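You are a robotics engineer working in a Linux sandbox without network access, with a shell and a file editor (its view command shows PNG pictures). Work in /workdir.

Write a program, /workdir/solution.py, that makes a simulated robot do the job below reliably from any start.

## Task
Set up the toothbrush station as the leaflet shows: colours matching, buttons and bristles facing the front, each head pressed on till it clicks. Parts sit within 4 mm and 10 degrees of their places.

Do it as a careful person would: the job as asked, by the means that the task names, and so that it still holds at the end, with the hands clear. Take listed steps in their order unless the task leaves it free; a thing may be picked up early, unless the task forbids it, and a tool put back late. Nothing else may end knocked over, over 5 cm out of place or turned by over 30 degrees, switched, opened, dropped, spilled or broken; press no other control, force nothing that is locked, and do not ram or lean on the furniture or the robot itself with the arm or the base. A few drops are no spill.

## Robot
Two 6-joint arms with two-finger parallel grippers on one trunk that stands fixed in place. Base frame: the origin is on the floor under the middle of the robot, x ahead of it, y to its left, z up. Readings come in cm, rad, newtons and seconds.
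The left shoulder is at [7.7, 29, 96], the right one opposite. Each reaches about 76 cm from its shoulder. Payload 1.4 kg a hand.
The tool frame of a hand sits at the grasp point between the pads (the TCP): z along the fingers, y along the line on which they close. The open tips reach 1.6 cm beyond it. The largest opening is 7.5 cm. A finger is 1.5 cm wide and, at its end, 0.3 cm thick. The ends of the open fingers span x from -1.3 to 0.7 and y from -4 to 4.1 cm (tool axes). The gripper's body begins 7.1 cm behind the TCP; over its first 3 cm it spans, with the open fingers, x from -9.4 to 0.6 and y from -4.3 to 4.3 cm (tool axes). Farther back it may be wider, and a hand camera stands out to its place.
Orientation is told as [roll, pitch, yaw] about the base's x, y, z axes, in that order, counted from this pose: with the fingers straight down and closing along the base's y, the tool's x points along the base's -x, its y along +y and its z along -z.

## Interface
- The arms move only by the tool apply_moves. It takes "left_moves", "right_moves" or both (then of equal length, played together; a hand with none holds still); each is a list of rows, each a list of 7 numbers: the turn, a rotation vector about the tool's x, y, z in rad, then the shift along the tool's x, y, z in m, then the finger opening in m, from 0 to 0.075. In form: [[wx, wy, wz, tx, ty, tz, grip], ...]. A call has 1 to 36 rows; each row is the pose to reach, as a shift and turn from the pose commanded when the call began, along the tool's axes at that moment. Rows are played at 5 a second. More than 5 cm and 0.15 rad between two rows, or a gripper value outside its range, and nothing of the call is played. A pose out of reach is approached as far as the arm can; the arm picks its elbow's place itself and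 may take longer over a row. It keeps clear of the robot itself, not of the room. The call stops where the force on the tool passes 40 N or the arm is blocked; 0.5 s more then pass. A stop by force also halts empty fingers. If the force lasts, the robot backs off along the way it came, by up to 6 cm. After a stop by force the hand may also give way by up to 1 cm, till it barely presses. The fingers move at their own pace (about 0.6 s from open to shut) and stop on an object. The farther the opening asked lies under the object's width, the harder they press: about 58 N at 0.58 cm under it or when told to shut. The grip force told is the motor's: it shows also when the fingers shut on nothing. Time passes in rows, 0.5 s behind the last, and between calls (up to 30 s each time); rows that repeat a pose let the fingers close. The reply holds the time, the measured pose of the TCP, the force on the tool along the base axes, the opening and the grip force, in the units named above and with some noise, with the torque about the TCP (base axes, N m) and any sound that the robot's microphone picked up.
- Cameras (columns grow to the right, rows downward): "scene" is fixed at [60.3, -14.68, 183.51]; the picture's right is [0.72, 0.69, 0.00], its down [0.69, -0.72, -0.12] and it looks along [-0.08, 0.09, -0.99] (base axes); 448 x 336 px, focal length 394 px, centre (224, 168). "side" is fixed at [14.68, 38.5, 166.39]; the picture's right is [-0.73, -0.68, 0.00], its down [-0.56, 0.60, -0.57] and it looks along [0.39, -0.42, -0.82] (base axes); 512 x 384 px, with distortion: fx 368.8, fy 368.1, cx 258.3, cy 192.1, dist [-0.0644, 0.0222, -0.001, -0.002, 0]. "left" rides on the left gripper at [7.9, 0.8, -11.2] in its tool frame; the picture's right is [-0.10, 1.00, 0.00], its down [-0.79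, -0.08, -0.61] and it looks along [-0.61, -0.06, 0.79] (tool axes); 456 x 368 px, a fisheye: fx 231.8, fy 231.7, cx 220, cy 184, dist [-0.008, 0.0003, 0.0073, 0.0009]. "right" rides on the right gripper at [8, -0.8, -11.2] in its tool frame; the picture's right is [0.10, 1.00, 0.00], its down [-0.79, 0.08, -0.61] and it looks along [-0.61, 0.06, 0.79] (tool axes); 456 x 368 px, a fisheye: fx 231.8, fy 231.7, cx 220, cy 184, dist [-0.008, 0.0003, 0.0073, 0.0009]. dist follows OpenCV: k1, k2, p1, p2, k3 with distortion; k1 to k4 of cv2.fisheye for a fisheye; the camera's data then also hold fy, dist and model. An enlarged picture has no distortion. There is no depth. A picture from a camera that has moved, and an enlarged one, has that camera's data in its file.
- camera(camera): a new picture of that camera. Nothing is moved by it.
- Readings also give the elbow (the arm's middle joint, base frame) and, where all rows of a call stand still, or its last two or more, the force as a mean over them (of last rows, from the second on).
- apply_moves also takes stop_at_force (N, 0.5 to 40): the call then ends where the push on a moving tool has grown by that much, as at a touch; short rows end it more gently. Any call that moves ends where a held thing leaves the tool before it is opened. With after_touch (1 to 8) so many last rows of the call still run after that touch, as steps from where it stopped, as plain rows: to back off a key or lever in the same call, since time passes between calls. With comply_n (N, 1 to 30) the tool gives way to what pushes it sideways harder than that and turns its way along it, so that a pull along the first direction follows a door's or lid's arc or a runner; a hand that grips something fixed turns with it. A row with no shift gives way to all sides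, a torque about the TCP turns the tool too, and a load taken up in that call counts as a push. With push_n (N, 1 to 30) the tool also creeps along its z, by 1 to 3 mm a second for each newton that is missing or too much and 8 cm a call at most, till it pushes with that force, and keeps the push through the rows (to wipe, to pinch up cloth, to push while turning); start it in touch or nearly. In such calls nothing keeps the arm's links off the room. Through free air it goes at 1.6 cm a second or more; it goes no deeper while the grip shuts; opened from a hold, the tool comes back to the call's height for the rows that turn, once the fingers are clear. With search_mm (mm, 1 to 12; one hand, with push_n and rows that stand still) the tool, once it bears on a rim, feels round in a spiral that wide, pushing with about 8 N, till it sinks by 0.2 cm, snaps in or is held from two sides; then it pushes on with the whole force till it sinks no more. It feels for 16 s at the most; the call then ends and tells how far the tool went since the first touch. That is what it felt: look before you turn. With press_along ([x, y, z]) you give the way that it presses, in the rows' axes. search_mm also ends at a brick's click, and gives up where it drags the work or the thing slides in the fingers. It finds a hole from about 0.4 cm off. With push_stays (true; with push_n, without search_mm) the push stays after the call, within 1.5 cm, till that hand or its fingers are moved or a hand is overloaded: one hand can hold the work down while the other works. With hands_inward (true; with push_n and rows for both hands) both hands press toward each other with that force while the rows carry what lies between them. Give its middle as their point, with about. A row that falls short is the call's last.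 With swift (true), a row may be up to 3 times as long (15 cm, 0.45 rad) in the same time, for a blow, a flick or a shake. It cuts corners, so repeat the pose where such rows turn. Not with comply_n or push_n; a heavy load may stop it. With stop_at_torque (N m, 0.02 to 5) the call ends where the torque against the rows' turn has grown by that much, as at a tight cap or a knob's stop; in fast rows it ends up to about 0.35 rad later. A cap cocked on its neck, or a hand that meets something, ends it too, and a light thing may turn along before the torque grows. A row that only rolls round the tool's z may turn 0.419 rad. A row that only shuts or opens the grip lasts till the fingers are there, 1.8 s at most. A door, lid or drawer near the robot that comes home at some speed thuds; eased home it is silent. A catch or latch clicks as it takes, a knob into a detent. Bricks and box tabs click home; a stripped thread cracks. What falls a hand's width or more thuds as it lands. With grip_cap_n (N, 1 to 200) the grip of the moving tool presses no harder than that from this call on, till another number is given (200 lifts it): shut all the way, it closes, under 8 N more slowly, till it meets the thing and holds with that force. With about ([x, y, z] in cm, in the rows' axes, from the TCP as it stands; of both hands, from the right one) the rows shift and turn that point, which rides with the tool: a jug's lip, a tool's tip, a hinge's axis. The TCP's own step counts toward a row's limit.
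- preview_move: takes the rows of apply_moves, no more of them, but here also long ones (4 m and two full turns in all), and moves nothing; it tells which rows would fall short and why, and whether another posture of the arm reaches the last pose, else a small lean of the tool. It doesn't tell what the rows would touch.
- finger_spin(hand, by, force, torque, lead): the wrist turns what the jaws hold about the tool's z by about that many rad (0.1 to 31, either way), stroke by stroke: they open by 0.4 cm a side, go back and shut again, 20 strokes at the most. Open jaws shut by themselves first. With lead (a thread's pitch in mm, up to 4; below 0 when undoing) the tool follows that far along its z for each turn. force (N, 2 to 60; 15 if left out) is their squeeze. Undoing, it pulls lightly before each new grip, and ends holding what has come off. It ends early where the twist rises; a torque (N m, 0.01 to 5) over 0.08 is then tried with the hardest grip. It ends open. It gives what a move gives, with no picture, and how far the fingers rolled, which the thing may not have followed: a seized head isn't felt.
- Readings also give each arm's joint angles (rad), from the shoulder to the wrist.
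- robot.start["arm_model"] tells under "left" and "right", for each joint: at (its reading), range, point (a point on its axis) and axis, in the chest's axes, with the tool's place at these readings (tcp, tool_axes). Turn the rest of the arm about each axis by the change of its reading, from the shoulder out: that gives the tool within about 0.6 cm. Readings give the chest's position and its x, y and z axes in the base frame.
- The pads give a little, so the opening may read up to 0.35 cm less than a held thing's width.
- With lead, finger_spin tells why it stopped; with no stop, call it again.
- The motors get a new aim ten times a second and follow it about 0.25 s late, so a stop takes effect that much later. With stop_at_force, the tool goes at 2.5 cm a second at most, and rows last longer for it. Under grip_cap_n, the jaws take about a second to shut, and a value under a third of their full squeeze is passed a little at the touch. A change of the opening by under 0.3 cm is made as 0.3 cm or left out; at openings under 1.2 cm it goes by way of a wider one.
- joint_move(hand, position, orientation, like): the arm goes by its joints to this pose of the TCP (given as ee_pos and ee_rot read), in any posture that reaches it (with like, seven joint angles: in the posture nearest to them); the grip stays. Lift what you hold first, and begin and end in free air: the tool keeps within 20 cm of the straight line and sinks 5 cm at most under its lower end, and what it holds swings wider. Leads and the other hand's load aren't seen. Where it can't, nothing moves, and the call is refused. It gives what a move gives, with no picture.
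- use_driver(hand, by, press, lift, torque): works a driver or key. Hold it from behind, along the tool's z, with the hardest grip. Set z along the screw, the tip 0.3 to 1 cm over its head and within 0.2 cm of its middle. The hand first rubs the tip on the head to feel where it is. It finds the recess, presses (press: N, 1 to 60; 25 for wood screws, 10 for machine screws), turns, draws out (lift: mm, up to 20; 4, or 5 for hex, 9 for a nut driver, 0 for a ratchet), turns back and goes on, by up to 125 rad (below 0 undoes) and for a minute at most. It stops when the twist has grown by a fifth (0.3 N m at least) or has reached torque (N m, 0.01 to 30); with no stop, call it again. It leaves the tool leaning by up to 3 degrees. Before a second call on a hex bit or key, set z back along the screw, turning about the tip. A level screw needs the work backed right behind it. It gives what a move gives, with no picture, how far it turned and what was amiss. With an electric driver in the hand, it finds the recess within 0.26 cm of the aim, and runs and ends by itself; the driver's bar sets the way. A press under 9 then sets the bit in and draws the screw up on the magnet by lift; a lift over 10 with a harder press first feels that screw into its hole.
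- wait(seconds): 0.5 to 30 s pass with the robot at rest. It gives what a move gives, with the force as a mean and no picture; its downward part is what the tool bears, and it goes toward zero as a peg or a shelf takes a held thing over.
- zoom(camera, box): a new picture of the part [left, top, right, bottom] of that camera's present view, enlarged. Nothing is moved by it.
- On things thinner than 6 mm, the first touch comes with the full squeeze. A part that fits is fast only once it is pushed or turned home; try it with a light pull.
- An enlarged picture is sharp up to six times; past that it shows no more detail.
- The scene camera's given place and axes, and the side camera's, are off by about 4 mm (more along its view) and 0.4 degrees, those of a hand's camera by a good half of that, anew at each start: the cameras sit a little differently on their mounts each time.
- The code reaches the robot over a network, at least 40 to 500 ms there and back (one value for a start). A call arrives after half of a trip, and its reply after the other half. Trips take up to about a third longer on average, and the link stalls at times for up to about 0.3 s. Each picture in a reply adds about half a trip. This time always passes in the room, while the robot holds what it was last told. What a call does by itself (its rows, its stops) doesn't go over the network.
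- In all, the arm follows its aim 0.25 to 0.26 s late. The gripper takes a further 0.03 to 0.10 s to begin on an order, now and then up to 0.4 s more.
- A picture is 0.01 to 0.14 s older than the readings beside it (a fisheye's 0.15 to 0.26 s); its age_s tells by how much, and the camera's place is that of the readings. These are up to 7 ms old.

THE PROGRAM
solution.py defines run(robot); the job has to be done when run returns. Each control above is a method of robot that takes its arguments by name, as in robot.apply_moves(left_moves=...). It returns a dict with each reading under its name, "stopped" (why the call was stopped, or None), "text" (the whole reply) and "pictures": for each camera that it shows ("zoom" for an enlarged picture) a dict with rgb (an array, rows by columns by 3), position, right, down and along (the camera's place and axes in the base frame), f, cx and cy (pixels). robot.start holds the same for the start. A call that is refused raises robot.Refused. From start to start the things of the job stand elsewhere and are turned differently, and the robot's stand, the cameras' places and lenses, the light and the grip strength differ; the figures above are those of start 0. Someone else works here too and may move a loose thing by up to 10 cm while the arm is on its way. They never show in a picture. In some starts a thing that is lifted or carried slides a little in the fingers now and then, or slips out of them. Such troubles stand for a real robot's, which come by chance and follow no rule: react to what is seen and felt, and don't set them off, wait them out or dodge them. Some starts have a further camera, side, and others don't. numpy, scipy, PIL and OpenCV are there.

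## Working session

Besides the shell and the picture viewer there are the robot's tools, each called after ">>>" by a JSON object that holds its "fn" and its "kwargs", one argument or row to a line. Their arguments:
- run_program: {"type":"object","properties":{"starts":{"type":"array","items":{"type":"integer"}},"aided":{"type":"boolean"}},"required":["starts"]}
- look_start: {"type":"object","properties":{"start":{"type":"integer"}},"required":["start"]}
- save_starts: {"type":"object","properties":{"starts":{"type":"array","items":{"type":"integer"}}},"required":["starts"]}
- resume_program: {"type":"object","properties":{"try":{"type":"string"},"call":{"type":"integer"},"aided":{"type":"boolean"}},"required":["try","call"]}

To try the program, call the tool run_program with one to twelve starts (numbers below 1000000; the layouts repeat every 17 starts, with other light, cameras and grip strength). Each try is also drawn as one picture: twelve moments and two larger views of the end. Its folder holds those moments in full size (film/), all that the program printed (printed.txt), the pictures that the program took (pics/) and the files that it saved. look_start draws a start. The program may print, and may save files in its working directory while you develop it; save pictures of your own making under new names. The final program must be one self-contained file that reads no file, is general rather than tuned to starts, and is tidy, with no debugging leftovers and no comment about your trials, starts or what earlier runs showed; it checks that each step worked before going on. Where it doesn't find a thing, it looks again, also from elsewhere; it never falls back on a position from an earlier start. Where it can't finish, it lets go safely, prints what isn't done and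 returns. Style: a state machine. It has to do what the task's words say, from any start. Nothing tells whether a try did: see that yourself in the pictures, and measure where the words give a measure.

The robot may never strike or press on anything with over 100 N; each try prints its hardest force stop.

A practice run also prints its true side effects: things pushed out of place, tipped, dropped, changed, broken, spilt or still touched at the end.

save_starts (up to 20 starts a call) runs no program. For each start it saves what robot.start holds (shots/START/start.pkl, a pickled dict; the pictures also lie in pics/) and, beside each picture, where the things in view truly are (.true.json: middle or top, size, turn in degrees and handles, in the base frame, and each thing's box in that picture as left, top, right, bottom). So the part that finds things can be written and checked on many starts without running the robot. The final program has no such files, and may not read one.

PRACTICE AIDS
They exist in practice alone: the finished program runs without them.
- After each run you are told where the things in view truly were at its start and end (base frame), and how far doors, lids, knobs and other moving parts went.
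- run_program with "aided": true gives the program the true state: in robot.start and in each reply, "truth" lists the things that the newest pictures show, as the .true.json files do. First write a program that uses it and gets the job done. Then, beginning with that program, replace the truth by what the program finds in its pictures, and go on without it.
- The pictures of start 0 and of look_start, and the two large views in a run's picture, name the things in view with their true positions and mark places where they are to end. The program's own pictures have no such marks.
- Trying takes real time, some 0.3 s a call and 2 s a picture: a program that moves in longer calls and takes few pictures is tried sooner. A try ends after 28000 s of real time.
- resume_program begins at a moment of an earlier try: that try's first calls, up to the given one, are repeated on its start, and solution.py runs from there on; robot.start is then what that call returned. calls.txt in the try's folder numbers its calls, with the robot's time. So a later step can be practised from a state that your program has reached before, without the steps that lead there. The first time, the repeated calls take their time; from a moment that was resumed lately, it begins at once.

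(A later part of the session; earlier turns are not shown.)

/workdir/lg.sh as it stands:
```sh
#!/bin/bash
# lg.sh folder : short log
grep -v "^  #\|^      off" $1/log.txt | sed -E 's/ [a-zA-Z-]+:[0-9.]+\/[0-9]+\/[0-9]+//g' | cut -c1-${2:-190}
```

```bash
cd /workdir; ./lg.sh runs/021_start12 170 | sed -n '/== PLAN/,$p' | grep -v "^v.*station:[0-9./]* $" | awk '/yH/||/head/||/^==/||/misfit/||/!!!!/' | sed -n '20,230p'
```

```text
   plan yH left h5.7 p75 y10 None
== FETCH #194 yH cpu125 real924
v056 #198 l f442 hand 0.24 0.17 *yH:0.98/2/225 yH d[ 0.1 -0.1  0. ] T[-1  0  0] yaw -88/0 tilt 90/90
v057 #202 l f370 hand 0.21 0.10 *yH:0.94/4/184 yH d[-0.1  0.  -0. ] T[-1  0  0] yaw -88/0 tilt 90/90
v058 #207 l f397 hand 0.04 0.02 *yH:0.93/5/129 yH d[ 2.2 -0.   0.9] T[-1  0  0] yaw -95/0 tilt 90/90
== CARRY #207 yH cpu128 real943
!!!! SETBACK stopped in row 24 (left hand): the held thing left the tool; the commanded pose is now the measured one
== RECOVER #208 yH cpu133 real956
== SEARCH #212 yH cpu133 real960
    yH False [50.28  8.76 82.45] [-0.42 -0.61  0.68] [-0.37 -0.56 -0.74]
== SEARCH #230 yH cpu140 real994
v067 #233 l f420 hand 0.14 0.26 *yH:0.14/2/87 yH d[-0.  0. -0.] T[ 37  -8 -20] yaw -124/0 tilt 48/0
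    yH False [57.27 12.34 76.97] [ 0.91 -0.07 -0.41] [-0.26  0.67 -0.69]
== SEARCH #251 yH cpu150 real1030
v076 #254 l f438 hand 0.19 0.16 *yH:0.97/5/198 yH d[-28.3   1.7  11.5] T[ 0 -1  1] yaw -120/-171 tilt 70/70
    yH True [54.57 12.49 78.13] [-0.94  0.08  0.34] [-0.32 -0.57 -0.76]
== PLAN #254  cpu153 real1036
   plan yH left h8.9 p55 y-180 None
== FETCH #254 yH cpu154 real1039
v077 #257 l f560 hand 0.17 0.11 *yH:0.89/1/196 yH d[-0.   0.5  0.2] T[ 0 -1  1] yaw -120/-171 tilt 70/70
v078 #261 l f505 hand 0.23 0.16 *yH:0.12/1/49 yH d[ 0. -0.  0.] T[ 0 -1  1] yaw -120/-171 tilt 70/70
v079 #268 l f573 hand 0.12 0.25 *yH:0.10/1/30 yH d[-0.2  0.1 -0.9] T[1 0 1] yaw -121/-171 tilt 69/69
== CARRY #268 yH cpu156 real1059
== ALIGN #271 yH cpu163 real1084
v080 #273 l f601 hand 0.21 0.17 *station:0.96/2/57 *yH:0.58/1/217 yH d[ 2.6 -0.1  1.2] T[-1 -1  0] yaw 30/29 tilt 1/1
v081 #274 r f487 hand 0.16 0.28 *station:0.99/0/120 *yH:1.00/0/45 yH d[-0.   0.   0.1] T[ 0 -1  0] yaw 30/29 tilt 1/1
v082 #277 l f620 hand 0.12 0.15 *station:1.00/3/48 *yH:0.58/0/224 yH d[0.6 1.  0.3] T[ 0 -1  1] yaw 30/29 tilt 1/1
v083 #278 r f510 hand 0.04 0.10 *station:1.00/1/115 *yH:0.98/1/41 yH d[ 0.1  0.1 -0. ] T[ 0 -1  0] yaw 30/29 tilt 1/1
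   misfit [0.41 3.   1.01] [-2.05  3.51 30.01] doubt 0.39  True
== INSERT #278 yH cpu165 real1098
   misfit [ 0.13 -0.01  0.29] [ 1.25 -0.42 -0.05] doubt 0.62  True
== RELEASE #291 yH cpu166 real1114
v084 #296 l f663 hand 0.08 0.09 *station:1.00/1/103 *yH:0.69/1/302 yH d[ 0.4 -0.5 -0.1] T[ 0 -1  0] yaw 30/29 tilt 0/0
v085 #297 r f600 hand 0.06 0.10 *station:1.00/2/134 *yH:0.98/0/48 yH d[ 0.1  0.  -0. ] T[0 0 0] yaw 30/29 tilt 0/0
   misfit [ 0.07 -0.01  0.1 ] [ 0.41 -0.62 -0.12] doubt 0.44  True
== PLAN #297  cpu167 real1122
   plan yH right h6.7 p50 y50 None
== FETCH #297 yH cpu168 real1123
v086 #301 r f379 hand 0.09 0.10 *yH:0.83/2/136 yH d[-0.1 -0.1  0.3] T[ 0 -1  1] yaw 30/29 tilt 0/0
v087 #305 r f305 hand 0.20 0.20 *yH:0.83/2/96 yH d[-0.1  0.1 -0. ] T[0 0 1] yaw 29/29 tilt 0/0
v088 #312 r f315 hand 0.10 0.15 *yH:0.62/2/61 yH d[-0.3  0.  -0.6] T[-1 -1 27] yaw 26/24 tilt 0/1
== CARRY #312 yH cpu170 real1144
== ALIGN #314 yH cpu170 real1151
v089 #316 r f281 hand 0.11 0.11 *station:0.99/1/107 *yH:0.82/5/92 yH d[  0.9  -0.7 -26.4] T[1 0 1] yaw -2/-2 tilt 2/1
v090 #317 l f540 hand 0.17 0.43 *station:0.98/3/104 *yH:0.78/2/60 yH d[-0.4 -0.8  0.2] T[0 0 1] yaw -2/-2 tilt 1/1
v091 #320 r f305 hand 0.06 0.17 *station:0.99/2/100 *yH:0.81/1/117 yH d[ 0.4 -0.4 -0.3] T[0 0 1] yaw -1/-1 tilt 1/1
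v092 #321 l f567 hand 0.01 0.01 *station:1.00/1/110 *yH:0.80/0/85 yH d[-0.  -0.1  0.1] T[0 0 0] yaw -1/-1 tilt 1/1
v093 #324 r f295 hand 0.12 0.15 *station:1.00/3/95 *yH:0.82/1/114 yH d[-0.4  0.9  0.7] T[ 0 -1  0] yaw -0/0 tilt 0/0
v094 #325 l f561 hand 0.02 0.02 *station:1.00/1/111 *yH:0.85/1/81 yH d[-0.  -0.1  0.1] T[ 0 -1  0] yaw -0/0 tilt 0/0
   misfit [0.1  3.14 0.26] [-1.01 -0.16 31.4 ] doubt 0.27  True
== INSERT #325 yH cpu175 real1178
   misfit [ 0.05 -0.03  0.24] [ 0.22  0.43 -0.3 ] doubt 0.71  True
== RELEASE #338 yH cpu175 real1193
v095 #343 r f412 hand 0.12 0.12 *station:1.00/2/125 *yH:0.87/1/157 yH d[0.1 0.3 0.3] T[ 0 -2  1] yaw 0/0 tilt 0/0
v096 #344 l f664 hand 0.03 0.04 *station:0.99/2/115 *yH:0.90/1/165 yH d[ 0.3  0.5 -0.1] T[ 0 -1  1] yaw 0/0 tilt 0/0
   misfit [0.1  0.03 0.04] [0.5  0.82 0.25] doubt 0.41  True
== PLAN #344  cpu177 real1200
== FETCH #344 ring-t cpu178 real1202
== CARRY #358 ring-t cpu179 real1218
== ALIGN #360 ring-t cpu180 real1226
   misfit [0.08 3.77 0.12] [-0.8   0.14 37.74] doubt 0.29  True
== INSERT #367 ring-t cpu182 real1236
   misfit [ 0.06 -0.07  0.27] [ 0.49 -0.33 -0.67] doubt 0.64  True
== RELEASE #387 ring-t cpu183 real1258
   misfit [0.02 0.03 0.08] [ 0.22 -0.06  0.32] doubt 0.23  True
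== REVIEW #393 tH cpu184 real1267
== PLAN #397  cpu185 real1272
== FETCH #397 ring-y cpu185 real1274
== CARRY #412 ring-y cpu187 real1292
== ALIGN #414 ring-y cpu187 real1297
v110 #416 r f922 hand 0.07 0.16 *ring-y:0.94/1/32 *yH:0.99/1/108 ring-y d[-0.3 -0.8  0. ] T[-1 -2  1] yaw -70/-48 tilt 0/1 yH d[-0.  0. -0.] T[ 1 -1  1] yaw 0/0 tilt 0/0
v111 #417 l f1302 hand 0.12 0.19 *ring-y:0.00/0/0 *yH:0.97/1/101 ring-y d[-0. -0.  0.] T[-1 -2  1] yaw -70/-48 tilt 0/1 yH d[ 0. -0.  0.] T[ 1 -1  1] yaw 0/0 tilt 0/0
v112 #420 r f973 hand 0.12 0.14 *ring-y:1.00/1/32 *yH:0.99/3/111 ring-y d[-0.7  0.6  0.9] T[-1 -2  1] yaw -70/-48 tilt 0/1 yH d[-0.  0. -0.] T[ 1 -1  1] yaw 0/0 tilt 0/0
v113 #421 l f1381 hand 0.05 0.05 *ring-y:0.00/0/0 *yH:0.94/1/103 ring-y d[-0. -0.  0.] T[-1 -2  1] yaw -70/-48 tilt 0/1 yH d[-0. -0.  0.] T[ 1 -1  1] yaw -0/0 tilt 0/0
   misfit [0.14 3.88 0.47] [-1.13  0.89 38.83] doubt 0.97  True
== INSERT #421 ring-y cpu189 real1309
   misfit [0.32 0.31 0.84] [2.12 2.35 3.11] doubt 1.00  True
== RELEASE #432 ring-y cpu189 real1322
v114 #437 r f1275 hand 0.05 0.05 *ring-y:0.97/1/36 *yH:0.97/1/90 ring-y d[-0.5 -0.5  0.2] T[ 0 -2  1] yaw -70/-51 tilt 0/0 yH d[-0.3 -0.5 -0. ] T[ 0 -1  1] yaw -0/-1 tilt
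v115 #438 l f1503 hand 0.04 0.09 *ring-y:1.00/1/36 *yH:1.00/1/81 ring-y d[-0.   0.1 -0.2] T[ 0 -2  0] yaw -70/-51 tilt 0/0 yH d[-0.2 -0.1 -0. ] T[ 0 -1  1] yaw -0/-1 tilt
   misfit [0.02 0.01 0.13] [0.02 0.21 0.09] doubt 0.23  True
== REVIEW #438 yH cpu190 real1331
v116 #442 l f426 hand 0.10 0.10 *yH:0.91/2/156 yH d[ 0.1 -0.1 -0. ] T[ 0 -1  1] yaw -2/-1 tilt 0/0
    yH True (array([0.07, 0.03, 0.31]), array([-1.83]))
== PLAN #442  cpu190 real1336
== FETCH #442 ring-p cpu191 real1337
== CARRY #455 ring-p cpu193 real1352
== ALIGN #457 ring-p cpu194 real1358
   misfit [0.13 4.16 0.34] [-1.16 -0.68 41.57] doubt 0.29  True
== INSERT #460 ring-p cpu195 real1364
   misfit [0.15 0.12 0.42] [0.17 1.47 1.2 ] doubt 0.72  True
== RELEASE #474 ring-p cpu195 real1377
   misfit [0.03 0.   0.22] [-0.17  0.29  0.01] doubt 0.23  True
== REVIEW #480 pH cpu196 real1385
== PLAN #484  cpu197 real1390
   plan head-t left h2.3 p55 y-10 None
== FETCH #484 head-t cpu199 real1393
v125 #487 l f736 hand 0.09 0.25 *head-t:0.87/2/155 head-t d[ 0. -0.  0.] T[2 0 0] yaw 4/4 tilt 0/0
v126 #491 l f579 hand 0.04 0.06 *head-t:0.90/1/137 head-t d[ 0. -0.  0.] T[2 0 0] yaw 4/4 tilt 0/0
v127 #498 l f641 hand 0.13 0.20 *head-t:0.94/1/53 head-t d[ 0.2  0.1 -0.2] T[ 3 -1  0] yaw 6/5 tilt 0/0
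== CARRY #498 head-t cpu200 real1409
== ALIGN #500 head-t cpu200 real1415
v128 #502 l f484 hand 0.07 0.06 *tH:1.00/1/29 *head-t:0.92/0/39 head-t d[-0.4 -0.4  0.4] T[ 1 -1  1] yaw 1/0 tilt 0/0 tH d[0. 0. 0.] T[ 0 -1  1] yaw -0/-1 tilt 0/0
v129 #503 r f921 hand 0.14 0.09 *tH:0.97/2/30 *head-t:1.00/1/31 head-t d[ 0.4 -0.1 -0.2] T[ 2 -1  1] yaw 1/0 tilt 0/0 tH d[-0. -0. -0.] T[ 0 -1  1] yaw -0/-1 tilt 0/0
v130 #506 l f513 hand 0.05 0.10 *tH:0.96/0/27 *head-t:0.96/1/46 head-t d[0.2 0.4 0.3] T[ 2 -1  1] yaw 0/-1 tilt 0/0 tH d[0. 0. 0.] T[ 0 -1  1] yaw -0/-1 tilt 0/0
v131 #507 r f983 hand 0.03 0.03 *tH:0.94/1/31 *head-t:1.00/1/30 head-t d[-0.1  0.   0. ] T[ 2 -1  1] yaw 0/-1 tilt 0/0 tH d[ 0.  0. -0.] T[ 0 -1  1] yaw -0/-1 tilt 0/0
   misfit [0.04 3.1  0.07] [ 0.02 -0.43 30.96] doubt 0.27  True
== INSERT #507 head-t cpu202 real1427
   misfit [0.59 1.29 1.68] [ 5.15 -2.89 12.88] doubt 0.59  True
== PRESS #517 head-t cpu202 real1441
   misfit [ 0.05 -0.12  0.08] [ 0.39 -0.37 -1.22] doubt 0.64 snap True
== RELEASE #526 head-t cpu202 real1457
v132 #531 l f810 hand 0.06 0.11 *tH:1.00/0/12 *head-t:0.86/1/151 head-t d[-0.2  0.1  0.4] T[ 2 -1  0] yaw 142/-1 tilt 0/0 tH d[-0.2 -0.1  0.2] T[-1 -1  1] yaw 141/0 tilt 
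v133 #532 r f1281 hand 0.03 0.02 *tH:0.00/0/0 *head-t:0.90/2/140 head-t d[-0.4 -0.5  1. ] T[ 1 -1  1] yaw 148/-1 tilt 0/0 tH d[ 0.5 -0.2 -0.1] T[ 0 -1  1] yaw 142/0 tilt 
   misfit [0.08 0.12 0.39] [-0.37 -0.7   1.22] doubt 0.92 snap True
== REVIEW #532 tH cpu204 real1464
== PLAN #536  cpu205 real1471
== FETCH #536 tH cpu207 real1472
== INSERT #548 tH cpu210 real1492
   misfit [ 0.1  -0.01  0.49] [ 0.26 -0.96 -0.12] doubt 1.65  True
== RELEASE #549 tH cpu210 real1494
   misfit [0.11 0.03 0.41] [-1.   -0.35  0.31] doubt 0.88  True
== PLAN #554  cpu211 real1500
   plan head-p right h2.5 p40 y10 None
== FETCH #554 head-p cpu212 real1502
v138 #558 r f746 hand 0.10 0.11 *head-p:0.93/2/163 head-p d[ 0. -0.  0.] T[ 2 -1  0] yaw -10/-8 tilt 0/0
v139 #562 r f560 hand 0.04 0.05 *head-p:0.86/1/148 head-p d[ 0. -0. -0.] T[ 2 -1  0] yaw -10/-8 tilt 0/0
v140 #569 r f625 hand 0.09 0.15 *head-p:0.98/3/60 head-p d[-0.5  0.1  0.5] T[ 3 -1  0] yaw -13/-8 tilt 2/0
== CARRY #569 head-p cpu214 real1521
== ALIGN #571 head-p cpu215 real1535
v141 #573 r f506 hand 0.08 0.06 *pH:0.96/1/26 *head-p:0.96/0/46 head-p d[ 0.5 -0.6  0.3] T[ 2 -1  1] yaw -0/4 tilt 1/2 pH d[-0. -0. -0.] T[ 0 -1  1] yaw -1/0 tilt 0/0
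v142 #574 l f905 hand 0.09 0.35 *pH:0.96/1/26 *head-p:0.93/1/14 head-p d[ 0.5  0.1 -0.2] T[ 2 -1  1] yaw -0/4 tilt 1/2 pH d[ 0.  0. -0.] T[ 0 -1  1] yaw -1/0 tilt 0/0
   misfit [0.11 3.36 0.74] [-0.52 -0.99 33.57] doubt 0.33  True
== INSERT #574 head-p cpu217 real1542
   misfit [0.43 1.32 1.06] [ 3.22  2.9  13.21] doubt 0.73  True
== PRESS #589 head-p cpu217 real1569
   misfit [0.25 0.1  0.56] [-1.65 -1.86  0.99] doubt 0.76 snap True
== RELEASE #598 head-p cpu217 real1584
v143 #603 r f877 hand 0.10 0.10 *pH:0.00/0/0 *head-p:0.93/3/196 head-p d[-0.6 -0.5  0.4] T[ 2 -1  0] yaw 3/4 tilt 1/1 pH d[-0.3 -0.6  0. ] T[ 0 -1  1] yaw 0/0 tilt 0/0
v144 #604 l f1246 hand 0.03 0.05 *pH:0.00/0/0 *head-p:0.98/2/121 head-p d[ 0.3  0.2 -0.2] T[ 2 -1  0] yaw 3/4 tilt 0/1 pH d[ 0.1  0.1 -0. ] T[ 0 -1  1] yaw 0/0 tilt 0/0
   misfit [0.03 0.03 0.43] [-0.3   0.06  0.27] doubt 0.29 snap True
== REVIEW #604 pH cpu219 real1593
== PLAN #608  cpu220 real1599
   plan head-y right h2.9 p25 y-80 None
== FETCH #608 head-y cpu221 real1601
v146 #612 r f1269 hand 0.13 0.12 *head-y:0.60/1/77 head-y d[ 0. -0. -0.] T[ 2 -1  0] yaw -166/10 tilt 0/0
v147 #616 r f958 hand 0.07 0.06 *head-y:0.91/1/77 head-y d[ 0. -0. -0.] T[ 2 -1  0] yaw -166/10 tilt 0/0
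v148 #623 r f1166 hand 0.08 0.09 *head-y:0.61/4/74 head-y d[-0.4  1.5  0.1] T[3 0 1] yaw -164/12 tilt 2/1
== CARRY #623 head-y cpu223 real1618
== ALIGN #626 head-y cpu224 real1628
v149 #628 r f1094 hand 0.16 0.20 *head-y:0.75/1/61 *yH:0.36/4/58 head-y d[-0.8 -0.7  1.4] T[-2 -2  1] yaw -1/176 tilt 1/1 yH d[-0.  0.  0.] T[ 0 -1  1] yaw -2/-1 tilt 0/0
v150 #629 l f932 hand 0.09 0.14 *head-y:0.62/2/89 *yH:0.97/2/31 head-y d[-0.2  0.5 -0.7] T[-2 -1  0] yaw -1/176 tilt 1/1 yH d[-0.  0. -0.] T[ 0 -1  1] yaw -2/-1 tilt 0/0
v151 #632 r f1104 hand 0.08 0.13 *head-y:0.78/3/58 *yH:0.71/2/63 head-y d[ 0.6 -0.6  0.2] T[-2 -1  0] yaw -1/176 tilt 1/1 yH d[-1.3 -0.8  0.7] T[-1 -2  1] yaw 36/-1 tilt 
v152 #633 l f1016 hand 0.02 0.02 *head-y:0.57/1/88 *yH:1.00/3/30 head-y d[ 0.1 -0.3  0.1] T[-2 -1  0] yaw -1/176 tilt 1/1 yH d[-0.6  0.1 -0.2] T[-2 -2  1] yaw 22/-1 tilt 
   misfit [0.19 2.88 0.91] [ 1.26 -1.44 28.78] doubt 0.66  True
== INSERT #633 head-y cpu228 real1648
   misfit [0.4  1.27 1.36] [ 1.27  3.75 12.73] doubt 0.80  True
== PRESS #647 head-y cpu228 real1672
   misfit [ 0.16 -0.1   0.41] [-1.02 -1.25 -1.03] doubt 0.87  True
== RELEASE #664 head-y cpu228 real1706
v153 #669 r f932 hand 0.12 0.15 *head-y:0.73/6/63 *yH:1.00/7/49 head-y d[ 3.2 -0.   6.3] T[ 0 -1 14] yaw 11/179 tilt 3/1 yH d[-1.8  0.3  0.1] T[-2 -2  1] yaw 32/0 tilt 3/
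v154 #670 l f1173 hand 0.03 0.01 *head-y:0.73/4/146 *yH:0.00/0/0 head-y d[ -0.7   0.3 -14.1] T[0 0 0] yaw 7/179 tilt 3/1 yH d[-0.  -0.2  0. ] T[-3 -2  1] yaw 32/0 tilt 3/
   misfit [ 0.06 -0.07  3.05] [ 0.25  0.52 -0.73] doubt 0.97  True
== REVIEW #670 yH cpu230 real1715
v155 #674 l f412 hand 0.21 0.20 *yH:0.86/5/124 yH d[ 2.1  1.1 -0.8] T[ 0 -1  1] yaw 1/0 tilt 3/0
    yH False (array([0.5 , 0.02, 2.54]), array([  1.12, -20.87]))
== PLAN #674  cpu231 real1721
   plan yH left h6.7 p50 y-140 None
== FETCH #674 yH cpu233 real1723
v156 #677 l f486 hand 0.19 0.11 *yH:0.59/2/80 yH d[-1.6 -0.5  0.7] T[-2 -1  1] yaw 1/0 tilt 2/0
v157 #681 l f374 hand 0.04 0.14 *yH:0.55/1/77 yH d[-0. -0.  0.] T[-2 -1  1] yaw 1/0 tilt 2/0
v158 #688 l f481 hand 0.10 0.07 *yH:0.86/4/85 yH d[-0.2 -0.1  1. ] T[-1 -2  0] yaw 3/1 tilt 2/1
== CARRY #688 yH cpu236 real1742
== ALIGN #690 yH cpu236 real1748
v159 #692 l f501 hand 0.11 0.12 *station:1.00/2/84 *yH:0.83/4/66 yH d[-0.6 -2.2  1. ] T[-2 -4  1] yaw 11/10 tilt 2/2
v160 #693 r f497 hand 0.14 0.25 *station:0.97/0/115 *yH:0.99/1/69 yH d[ 2.3  3.  -0.8] T[ 0 -1  0] yaw 11/10 tilt 2/2
v161 #696 l f535 hand 0.05 0.07 *station:1.00/1/84 *yH:0.64/1/100 yH d[ 0. -0. -0.] T[ 0 -1  0] yaw 12/10 tilt 0/1
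v162 #697 r f515 hand 0.02 0.08 *station:1.00/2/116 *yH:0.92/1/65 yH d[ 0.1  0.2 -0.6] T[ 0 -1 -1] yaw 12/10 tilt 0/1
v163 #700 l f536 hand 0.02 0.04 *station:1.00/1/82 *yH:0.92/1/65 yH d[-1.5 -2.1  0.4] T[-2 -3  0] yaw 14/9 tilt 2/1
v164 #701 r f508 hand 0.05 0.06 *station:0.98/1/114 *yH:0.98/9/66 yH d[ 0.  0. -0.] T[-2 -3  0] yaw 14/9 tilt 2/1
v165 #704 l f507 hand 0.13 0.16 *station:1.00/3/77 *yH:0.69/3/93 yH d[0.3 1.3 0. ] T[-1 -3  1] yaw 12/7 tilt 1/2
v166 #705 r f511 hand 0.04 0.05 *station:0.98/1/114 *yH:0.99/10/67 yH d[ 0.  0. -0.] T[-1 -3  1] yaw 12/7 tilt 1/2
   misfit [0.24 2.94 0.69] [-2.36  0.45 29.41] doubt 0.42  True
== INSERT #705 yH cpu243 real1779
   misfit [0.2  3.29 0.75] [-0.41  2.01 32.88] doubt 0.67  True
== ALIGN #725 yH cpu244 real1803
v167 #727 l f497 hand 0.09 0.08 *station:1.00/2/74 *yH:0.80/1/85 yH d[-1.3 -2.1 -0.5] T[-3 -4  0] yaw 10/9 tilt 2/3
v168 #728 r f501 hand 0.02 0.05 *station:0.97/1/116 *yH:1.00/1/71 yH d[ 3.   3.4 -0.9] T[ 0  0 -1] yaw 10/9 tilt 4/3
v169 #731 l f553 hand 0.07 0.12 *station:0.95/2/75 *yH:0.47/2/116 yH d[-0.3 -0.5  0.5] T[ 1 -1 -1] yaw 10/10 tilt 2/2
v170 #732 r f498 hand 0.02 0.04 *station:1.00/1/116 *yH:1.00/1/67 yH d[-0.1  0.   0.2] T[ 0 -1 -1] yaw 10/10 tilt 1/2
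   misfit [0.38 3.39 1.45] [ 1.4  -3.55 33.93] doubt 0.52  True
== INSERT #732 yH cpu247 real1818
   misfit [ 0.06 -0.06  0.21] [-0.41  0.5  -0.64] doubt 0.72  True
== RELEASE #750 yH cpu247 real1846
v171 #755 l f591 hand 0.21 0.27 *station:0.99/3/114 *yH:0.48/0/96 yH d[-0.2 -0.3  0.2] T[ 0 -1  1] yaw 12/11 tilt 0/0
v172 #756 r f601 hand 0.04 0.06 *station:1.00/1/135 *yH:0.95/1/61 yH d[ 0.3  0.3 -0.6] T[ 0 -1  0] yaw 11/11 tilt 1/0
   misfit [ 0.07 -0.04  0.57] [-0.73  0.05 -0.37] doubt 0.65  True
== PLAN #756  cpu249 real1855
== FETCH #756 timer cpu252 real1858
== STAGE #769 timer cpu254 real1876
== SEARCH #784 timer cpu255 real1898
== PLAN #787  cpu255 real1901
== FETCH #787 timer cpu256 real1902
== CARRY #800 timer cpu258 real1917
== ALIGN #802 timer cpu259 real1924
   misfit [0.35 3.32 1.27] [-0.43 -3.44 33.22] doubt 0.29  True
== INSERT #805 timer cpu260 real1928
   misfit [ 0.02 -0.08  0.07] [-0.22 -0.1  -0.78] doubt 0.68  True
== RELEASE #818 timer cpu260 real1943
   misfit [0.05 0.02 0.08] [ 0.46 -0.08  0.19] doubt 0.58  True
== PLAN #824  cpu261 real1949
```

```bash
cd /workdir; grep -h "SEARCH.*head\|\*head" runs/021_start12/log.txt | head -12 | sed -E 's/ [a-zA-Z-]+:[0-9.]+\/[0-9]+\/[0-9]+//g' | cut -c1-150; for s in 021_start1 021_start3 021_start4 021_start7 021_start11 020_start1 020_start6 020_start8; do echo $s; sed '/== PLAN/,$d' runs/$s/log.txt | grep "\*head" | sed -E 's/ [a-zA-Z-]+:[0-9.]+\/[0-9]+\/[0-9]+//g; s/hand [0-9. ]+//; s/ d\[[^]]*\]//' | cut -c1-150; done
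```

```text
== SEARCH #71 head-t cpu84 real681
v031 #74 r f663 hand 0.08 0.22 *head-t:0.98/1/93 head-t d[-0.4 -0.6  0.3] T[2 1 0] yaw 8/4 tilt 2/0
v032 #77 r f682 hand 0.07 0.15 *head-t:0.98/2/119 head-t d[-0.2 -0.5  0.4] T[2 0 0] yaw 4/4 tilt 0/0
== SEARCH #77 head-p cpu89 real702
v033 #80 r f685 hand 0.10 0.18 *head-p:0.96/1/102 head-p d[-0.2  3.7  1.5] T[ 1  3 -2] yaw -10/-8 tilt 0/0
== SEARCH #80 head-y cpu91 real711
v034 #83 r f685 hand 0.04 0.05 *head-y:0.85/1/118 head-y d[-0.8  1.2  2.6] T[ 2 -1  1] yaw -166/10 tilt 1/0
v035 #86 r f729 hand 0.19 0.22 *head-y:0.79/3/126 head-y d[-0.1  0.4 -0.3] T[2 0 1] yaw -166/10 tilt 0/0
v125 #487 l f736 hand 0.09 0.25 *head-t:0.87/2/155 head-t d[ 0. -0.  0.] T[2 0 0] yaw 4/4 tilt 0/0
v126 #491 l f579 hand 0.04 0.06 *head-t:0.90/1/137 head-t d[ 0. -0.  0.] T[2 0 0] yaw 4/4 tilt 0/0
v127 #498 l f641 hand 0.13 0.20 *head-t:0.94/1/53 head-t d[ 0.2  0.1 -0.2] T[ 3 -1  0] yaw 6/5 tilt 0/0
v128 #502 l f484 hand 0.07 0.06 *tH:1.00/1/29 *head-t:0.92/0/39 head-t d[-0.4 -0.4  0.4] T[ 1 -1  1] yaw 1/0 tilt 0/0 tH d[0. 0. 0.] T[ 0 -1  1] yaw -
021_start1
v031 #74 r f720 *head-t:0.98/1/99 head-t T[ 3 -2  0] yaw -9/-8 tilt 1/0
v032 #77 r f696 *head-t:0.91/2/110 head-t T[2 0 1] yaw -8/-8 tilt 0/0
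v033 #80 r f678 *head-p:0.97/1/120 head-p T[2 0 1] yaw 5/4 tilt 1/0
v034 #83 r f663 *head-y:0.99/0/92 head-y T[2 1 0] yaw 13/10 tilt 1/0
v035 #86 r f679 *head-y:0.97/2/117 head-y T[2 0 1] yaw 11/10 tilt 0/0
021_start3
v031 #73 r f711 *head-t:0.98/1/97 head-t T[2 0 1] yaw 14/10 tilt 1/0
v032 #76 r f681 *head-t:0.95/2/109 head-t T[2 0 0] yaw 11/10 tilt 1/0
v033 #79 r f738 *head-p:0.99/1/133 head-p T[2 0 0] yaw -10/-8 tilt 1/0
v034 #82 r f740 *head-y:0.99/1/103 head-y T[2 0 0] yaw 2/4 tilt 1/0
v035 #85 r f783 *head-y:0.99/2/126 head-y T[1 0 0] yaw 4/4 tilt 0/0
021_start4
v031 #74 r f694 *head-t:1.00/0/119 head-t T[2 0 1] yaw 3/4 tilt 1/0
v032 #77 r f694 *head-p:1.00/1/96 head-p T[2 0 1] yaw -9/-8 tilt 1/0
v033 #80 r f673 *head-p:0.93/2/119 head-p T[2 0 1] yaw -7/-8 tilt 0/0
v034 #83 r f685 *head-y:0.96/0/119 head-y T[2 0 0] yaw 11/10 tilt 1/0
021_start7
v031 #74 r f653 *head-t:0.96/1/115 head-t T[1 0 1] yaw 4/4 tilt 1/0
v032 #77 r f686 *head-p:1.00/1/98 head-p T[2 0 0] yaw -10/-8 tilt 1/0
v033 #80 r f672 *head-p:0.96/2/113 head-p T[2 0 0] yaw -8/-8 tilt 0/0
v034 #83 r f678 *head-y:0.99/1/97 head-y T[2 1 0] yaw 13/10 tilt 1/0
v035 #86 r f659 *head-y:0.98/2/120 head-y T[2 0 0] yaw 10/10 tilt 0/0
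021_start11
v031 #73 r f635 *head-t:0.96/1/117 head-t T[2 0 1] yaw 4/4 tilt 1/0
v032 #76 r f635 *head-p:0.99/1/96 head-p T[ 1  5 -2] yaw -9/-8 tilt 1/0
v033 #79 r f658 *head-y:0.37/1/83 head-y T[ 1 -1 -1] yaw -164/10 tilt 0/0
v034 #82 r f670 *head-y:0.98/2/122 head-y T[2 0 1] yaw 9/10 tilt 0/0
020_start1
v057 #102 r f714 *head-t:0.90/1/104 head-t T[ 2  4 -1] yaw -174/4 tilt 2/0
v058 #104 r f727 *head-t:0.79/2/120 head-t T[2 1 0] yaw -175/4 tilt 1/0
v059 #106 r f711 *head-p:0.95/1/125 head-p T[2 0 0] yaw -10/-8 tilt 1/0
v060 #108 r f686 *head-y:0.98/1/96 head-y T[2 1 0] yaw 14/10 tilt 1/0
v061 #110 r f662 *head-y:0.97/3/118 head-y T[2 1 0] yaw 11/10 tilt 1/0
020_start6
v032 #56 r f670 *head-t:0.97/2/116 head-t T[ 1 -1  1] yaw 4/4 tilt 1/0
v033 #58 r f656 *head-p:0.98/1/97 head-p T[-1  5 -2] yaw -7/-8 tilt 2/0
v034 #60 r f666 *head-y:0.99/0/94 head-y T[2 1 0] yaw 13/10 tilt 1/0
v035 #62 r f672 *head-y:0.97/1/119 head-y T[2 0 0] yaw 11/10 tilt 1/0
020_start8
v031 #54 r f618 *head-t:0.97/1/110 head-t T[1 0 1] yaw 4/4 tilt 1/0
v032 #56 r f705 *head-p:0.98/1/127 head-p T[2 0 0] yaw -9/-8 tilt 1/0
v033 #58 r f638 *head-y:0.97/1/116 head-y T[1 1 1] yaw 9/10 tilt 0/0
```

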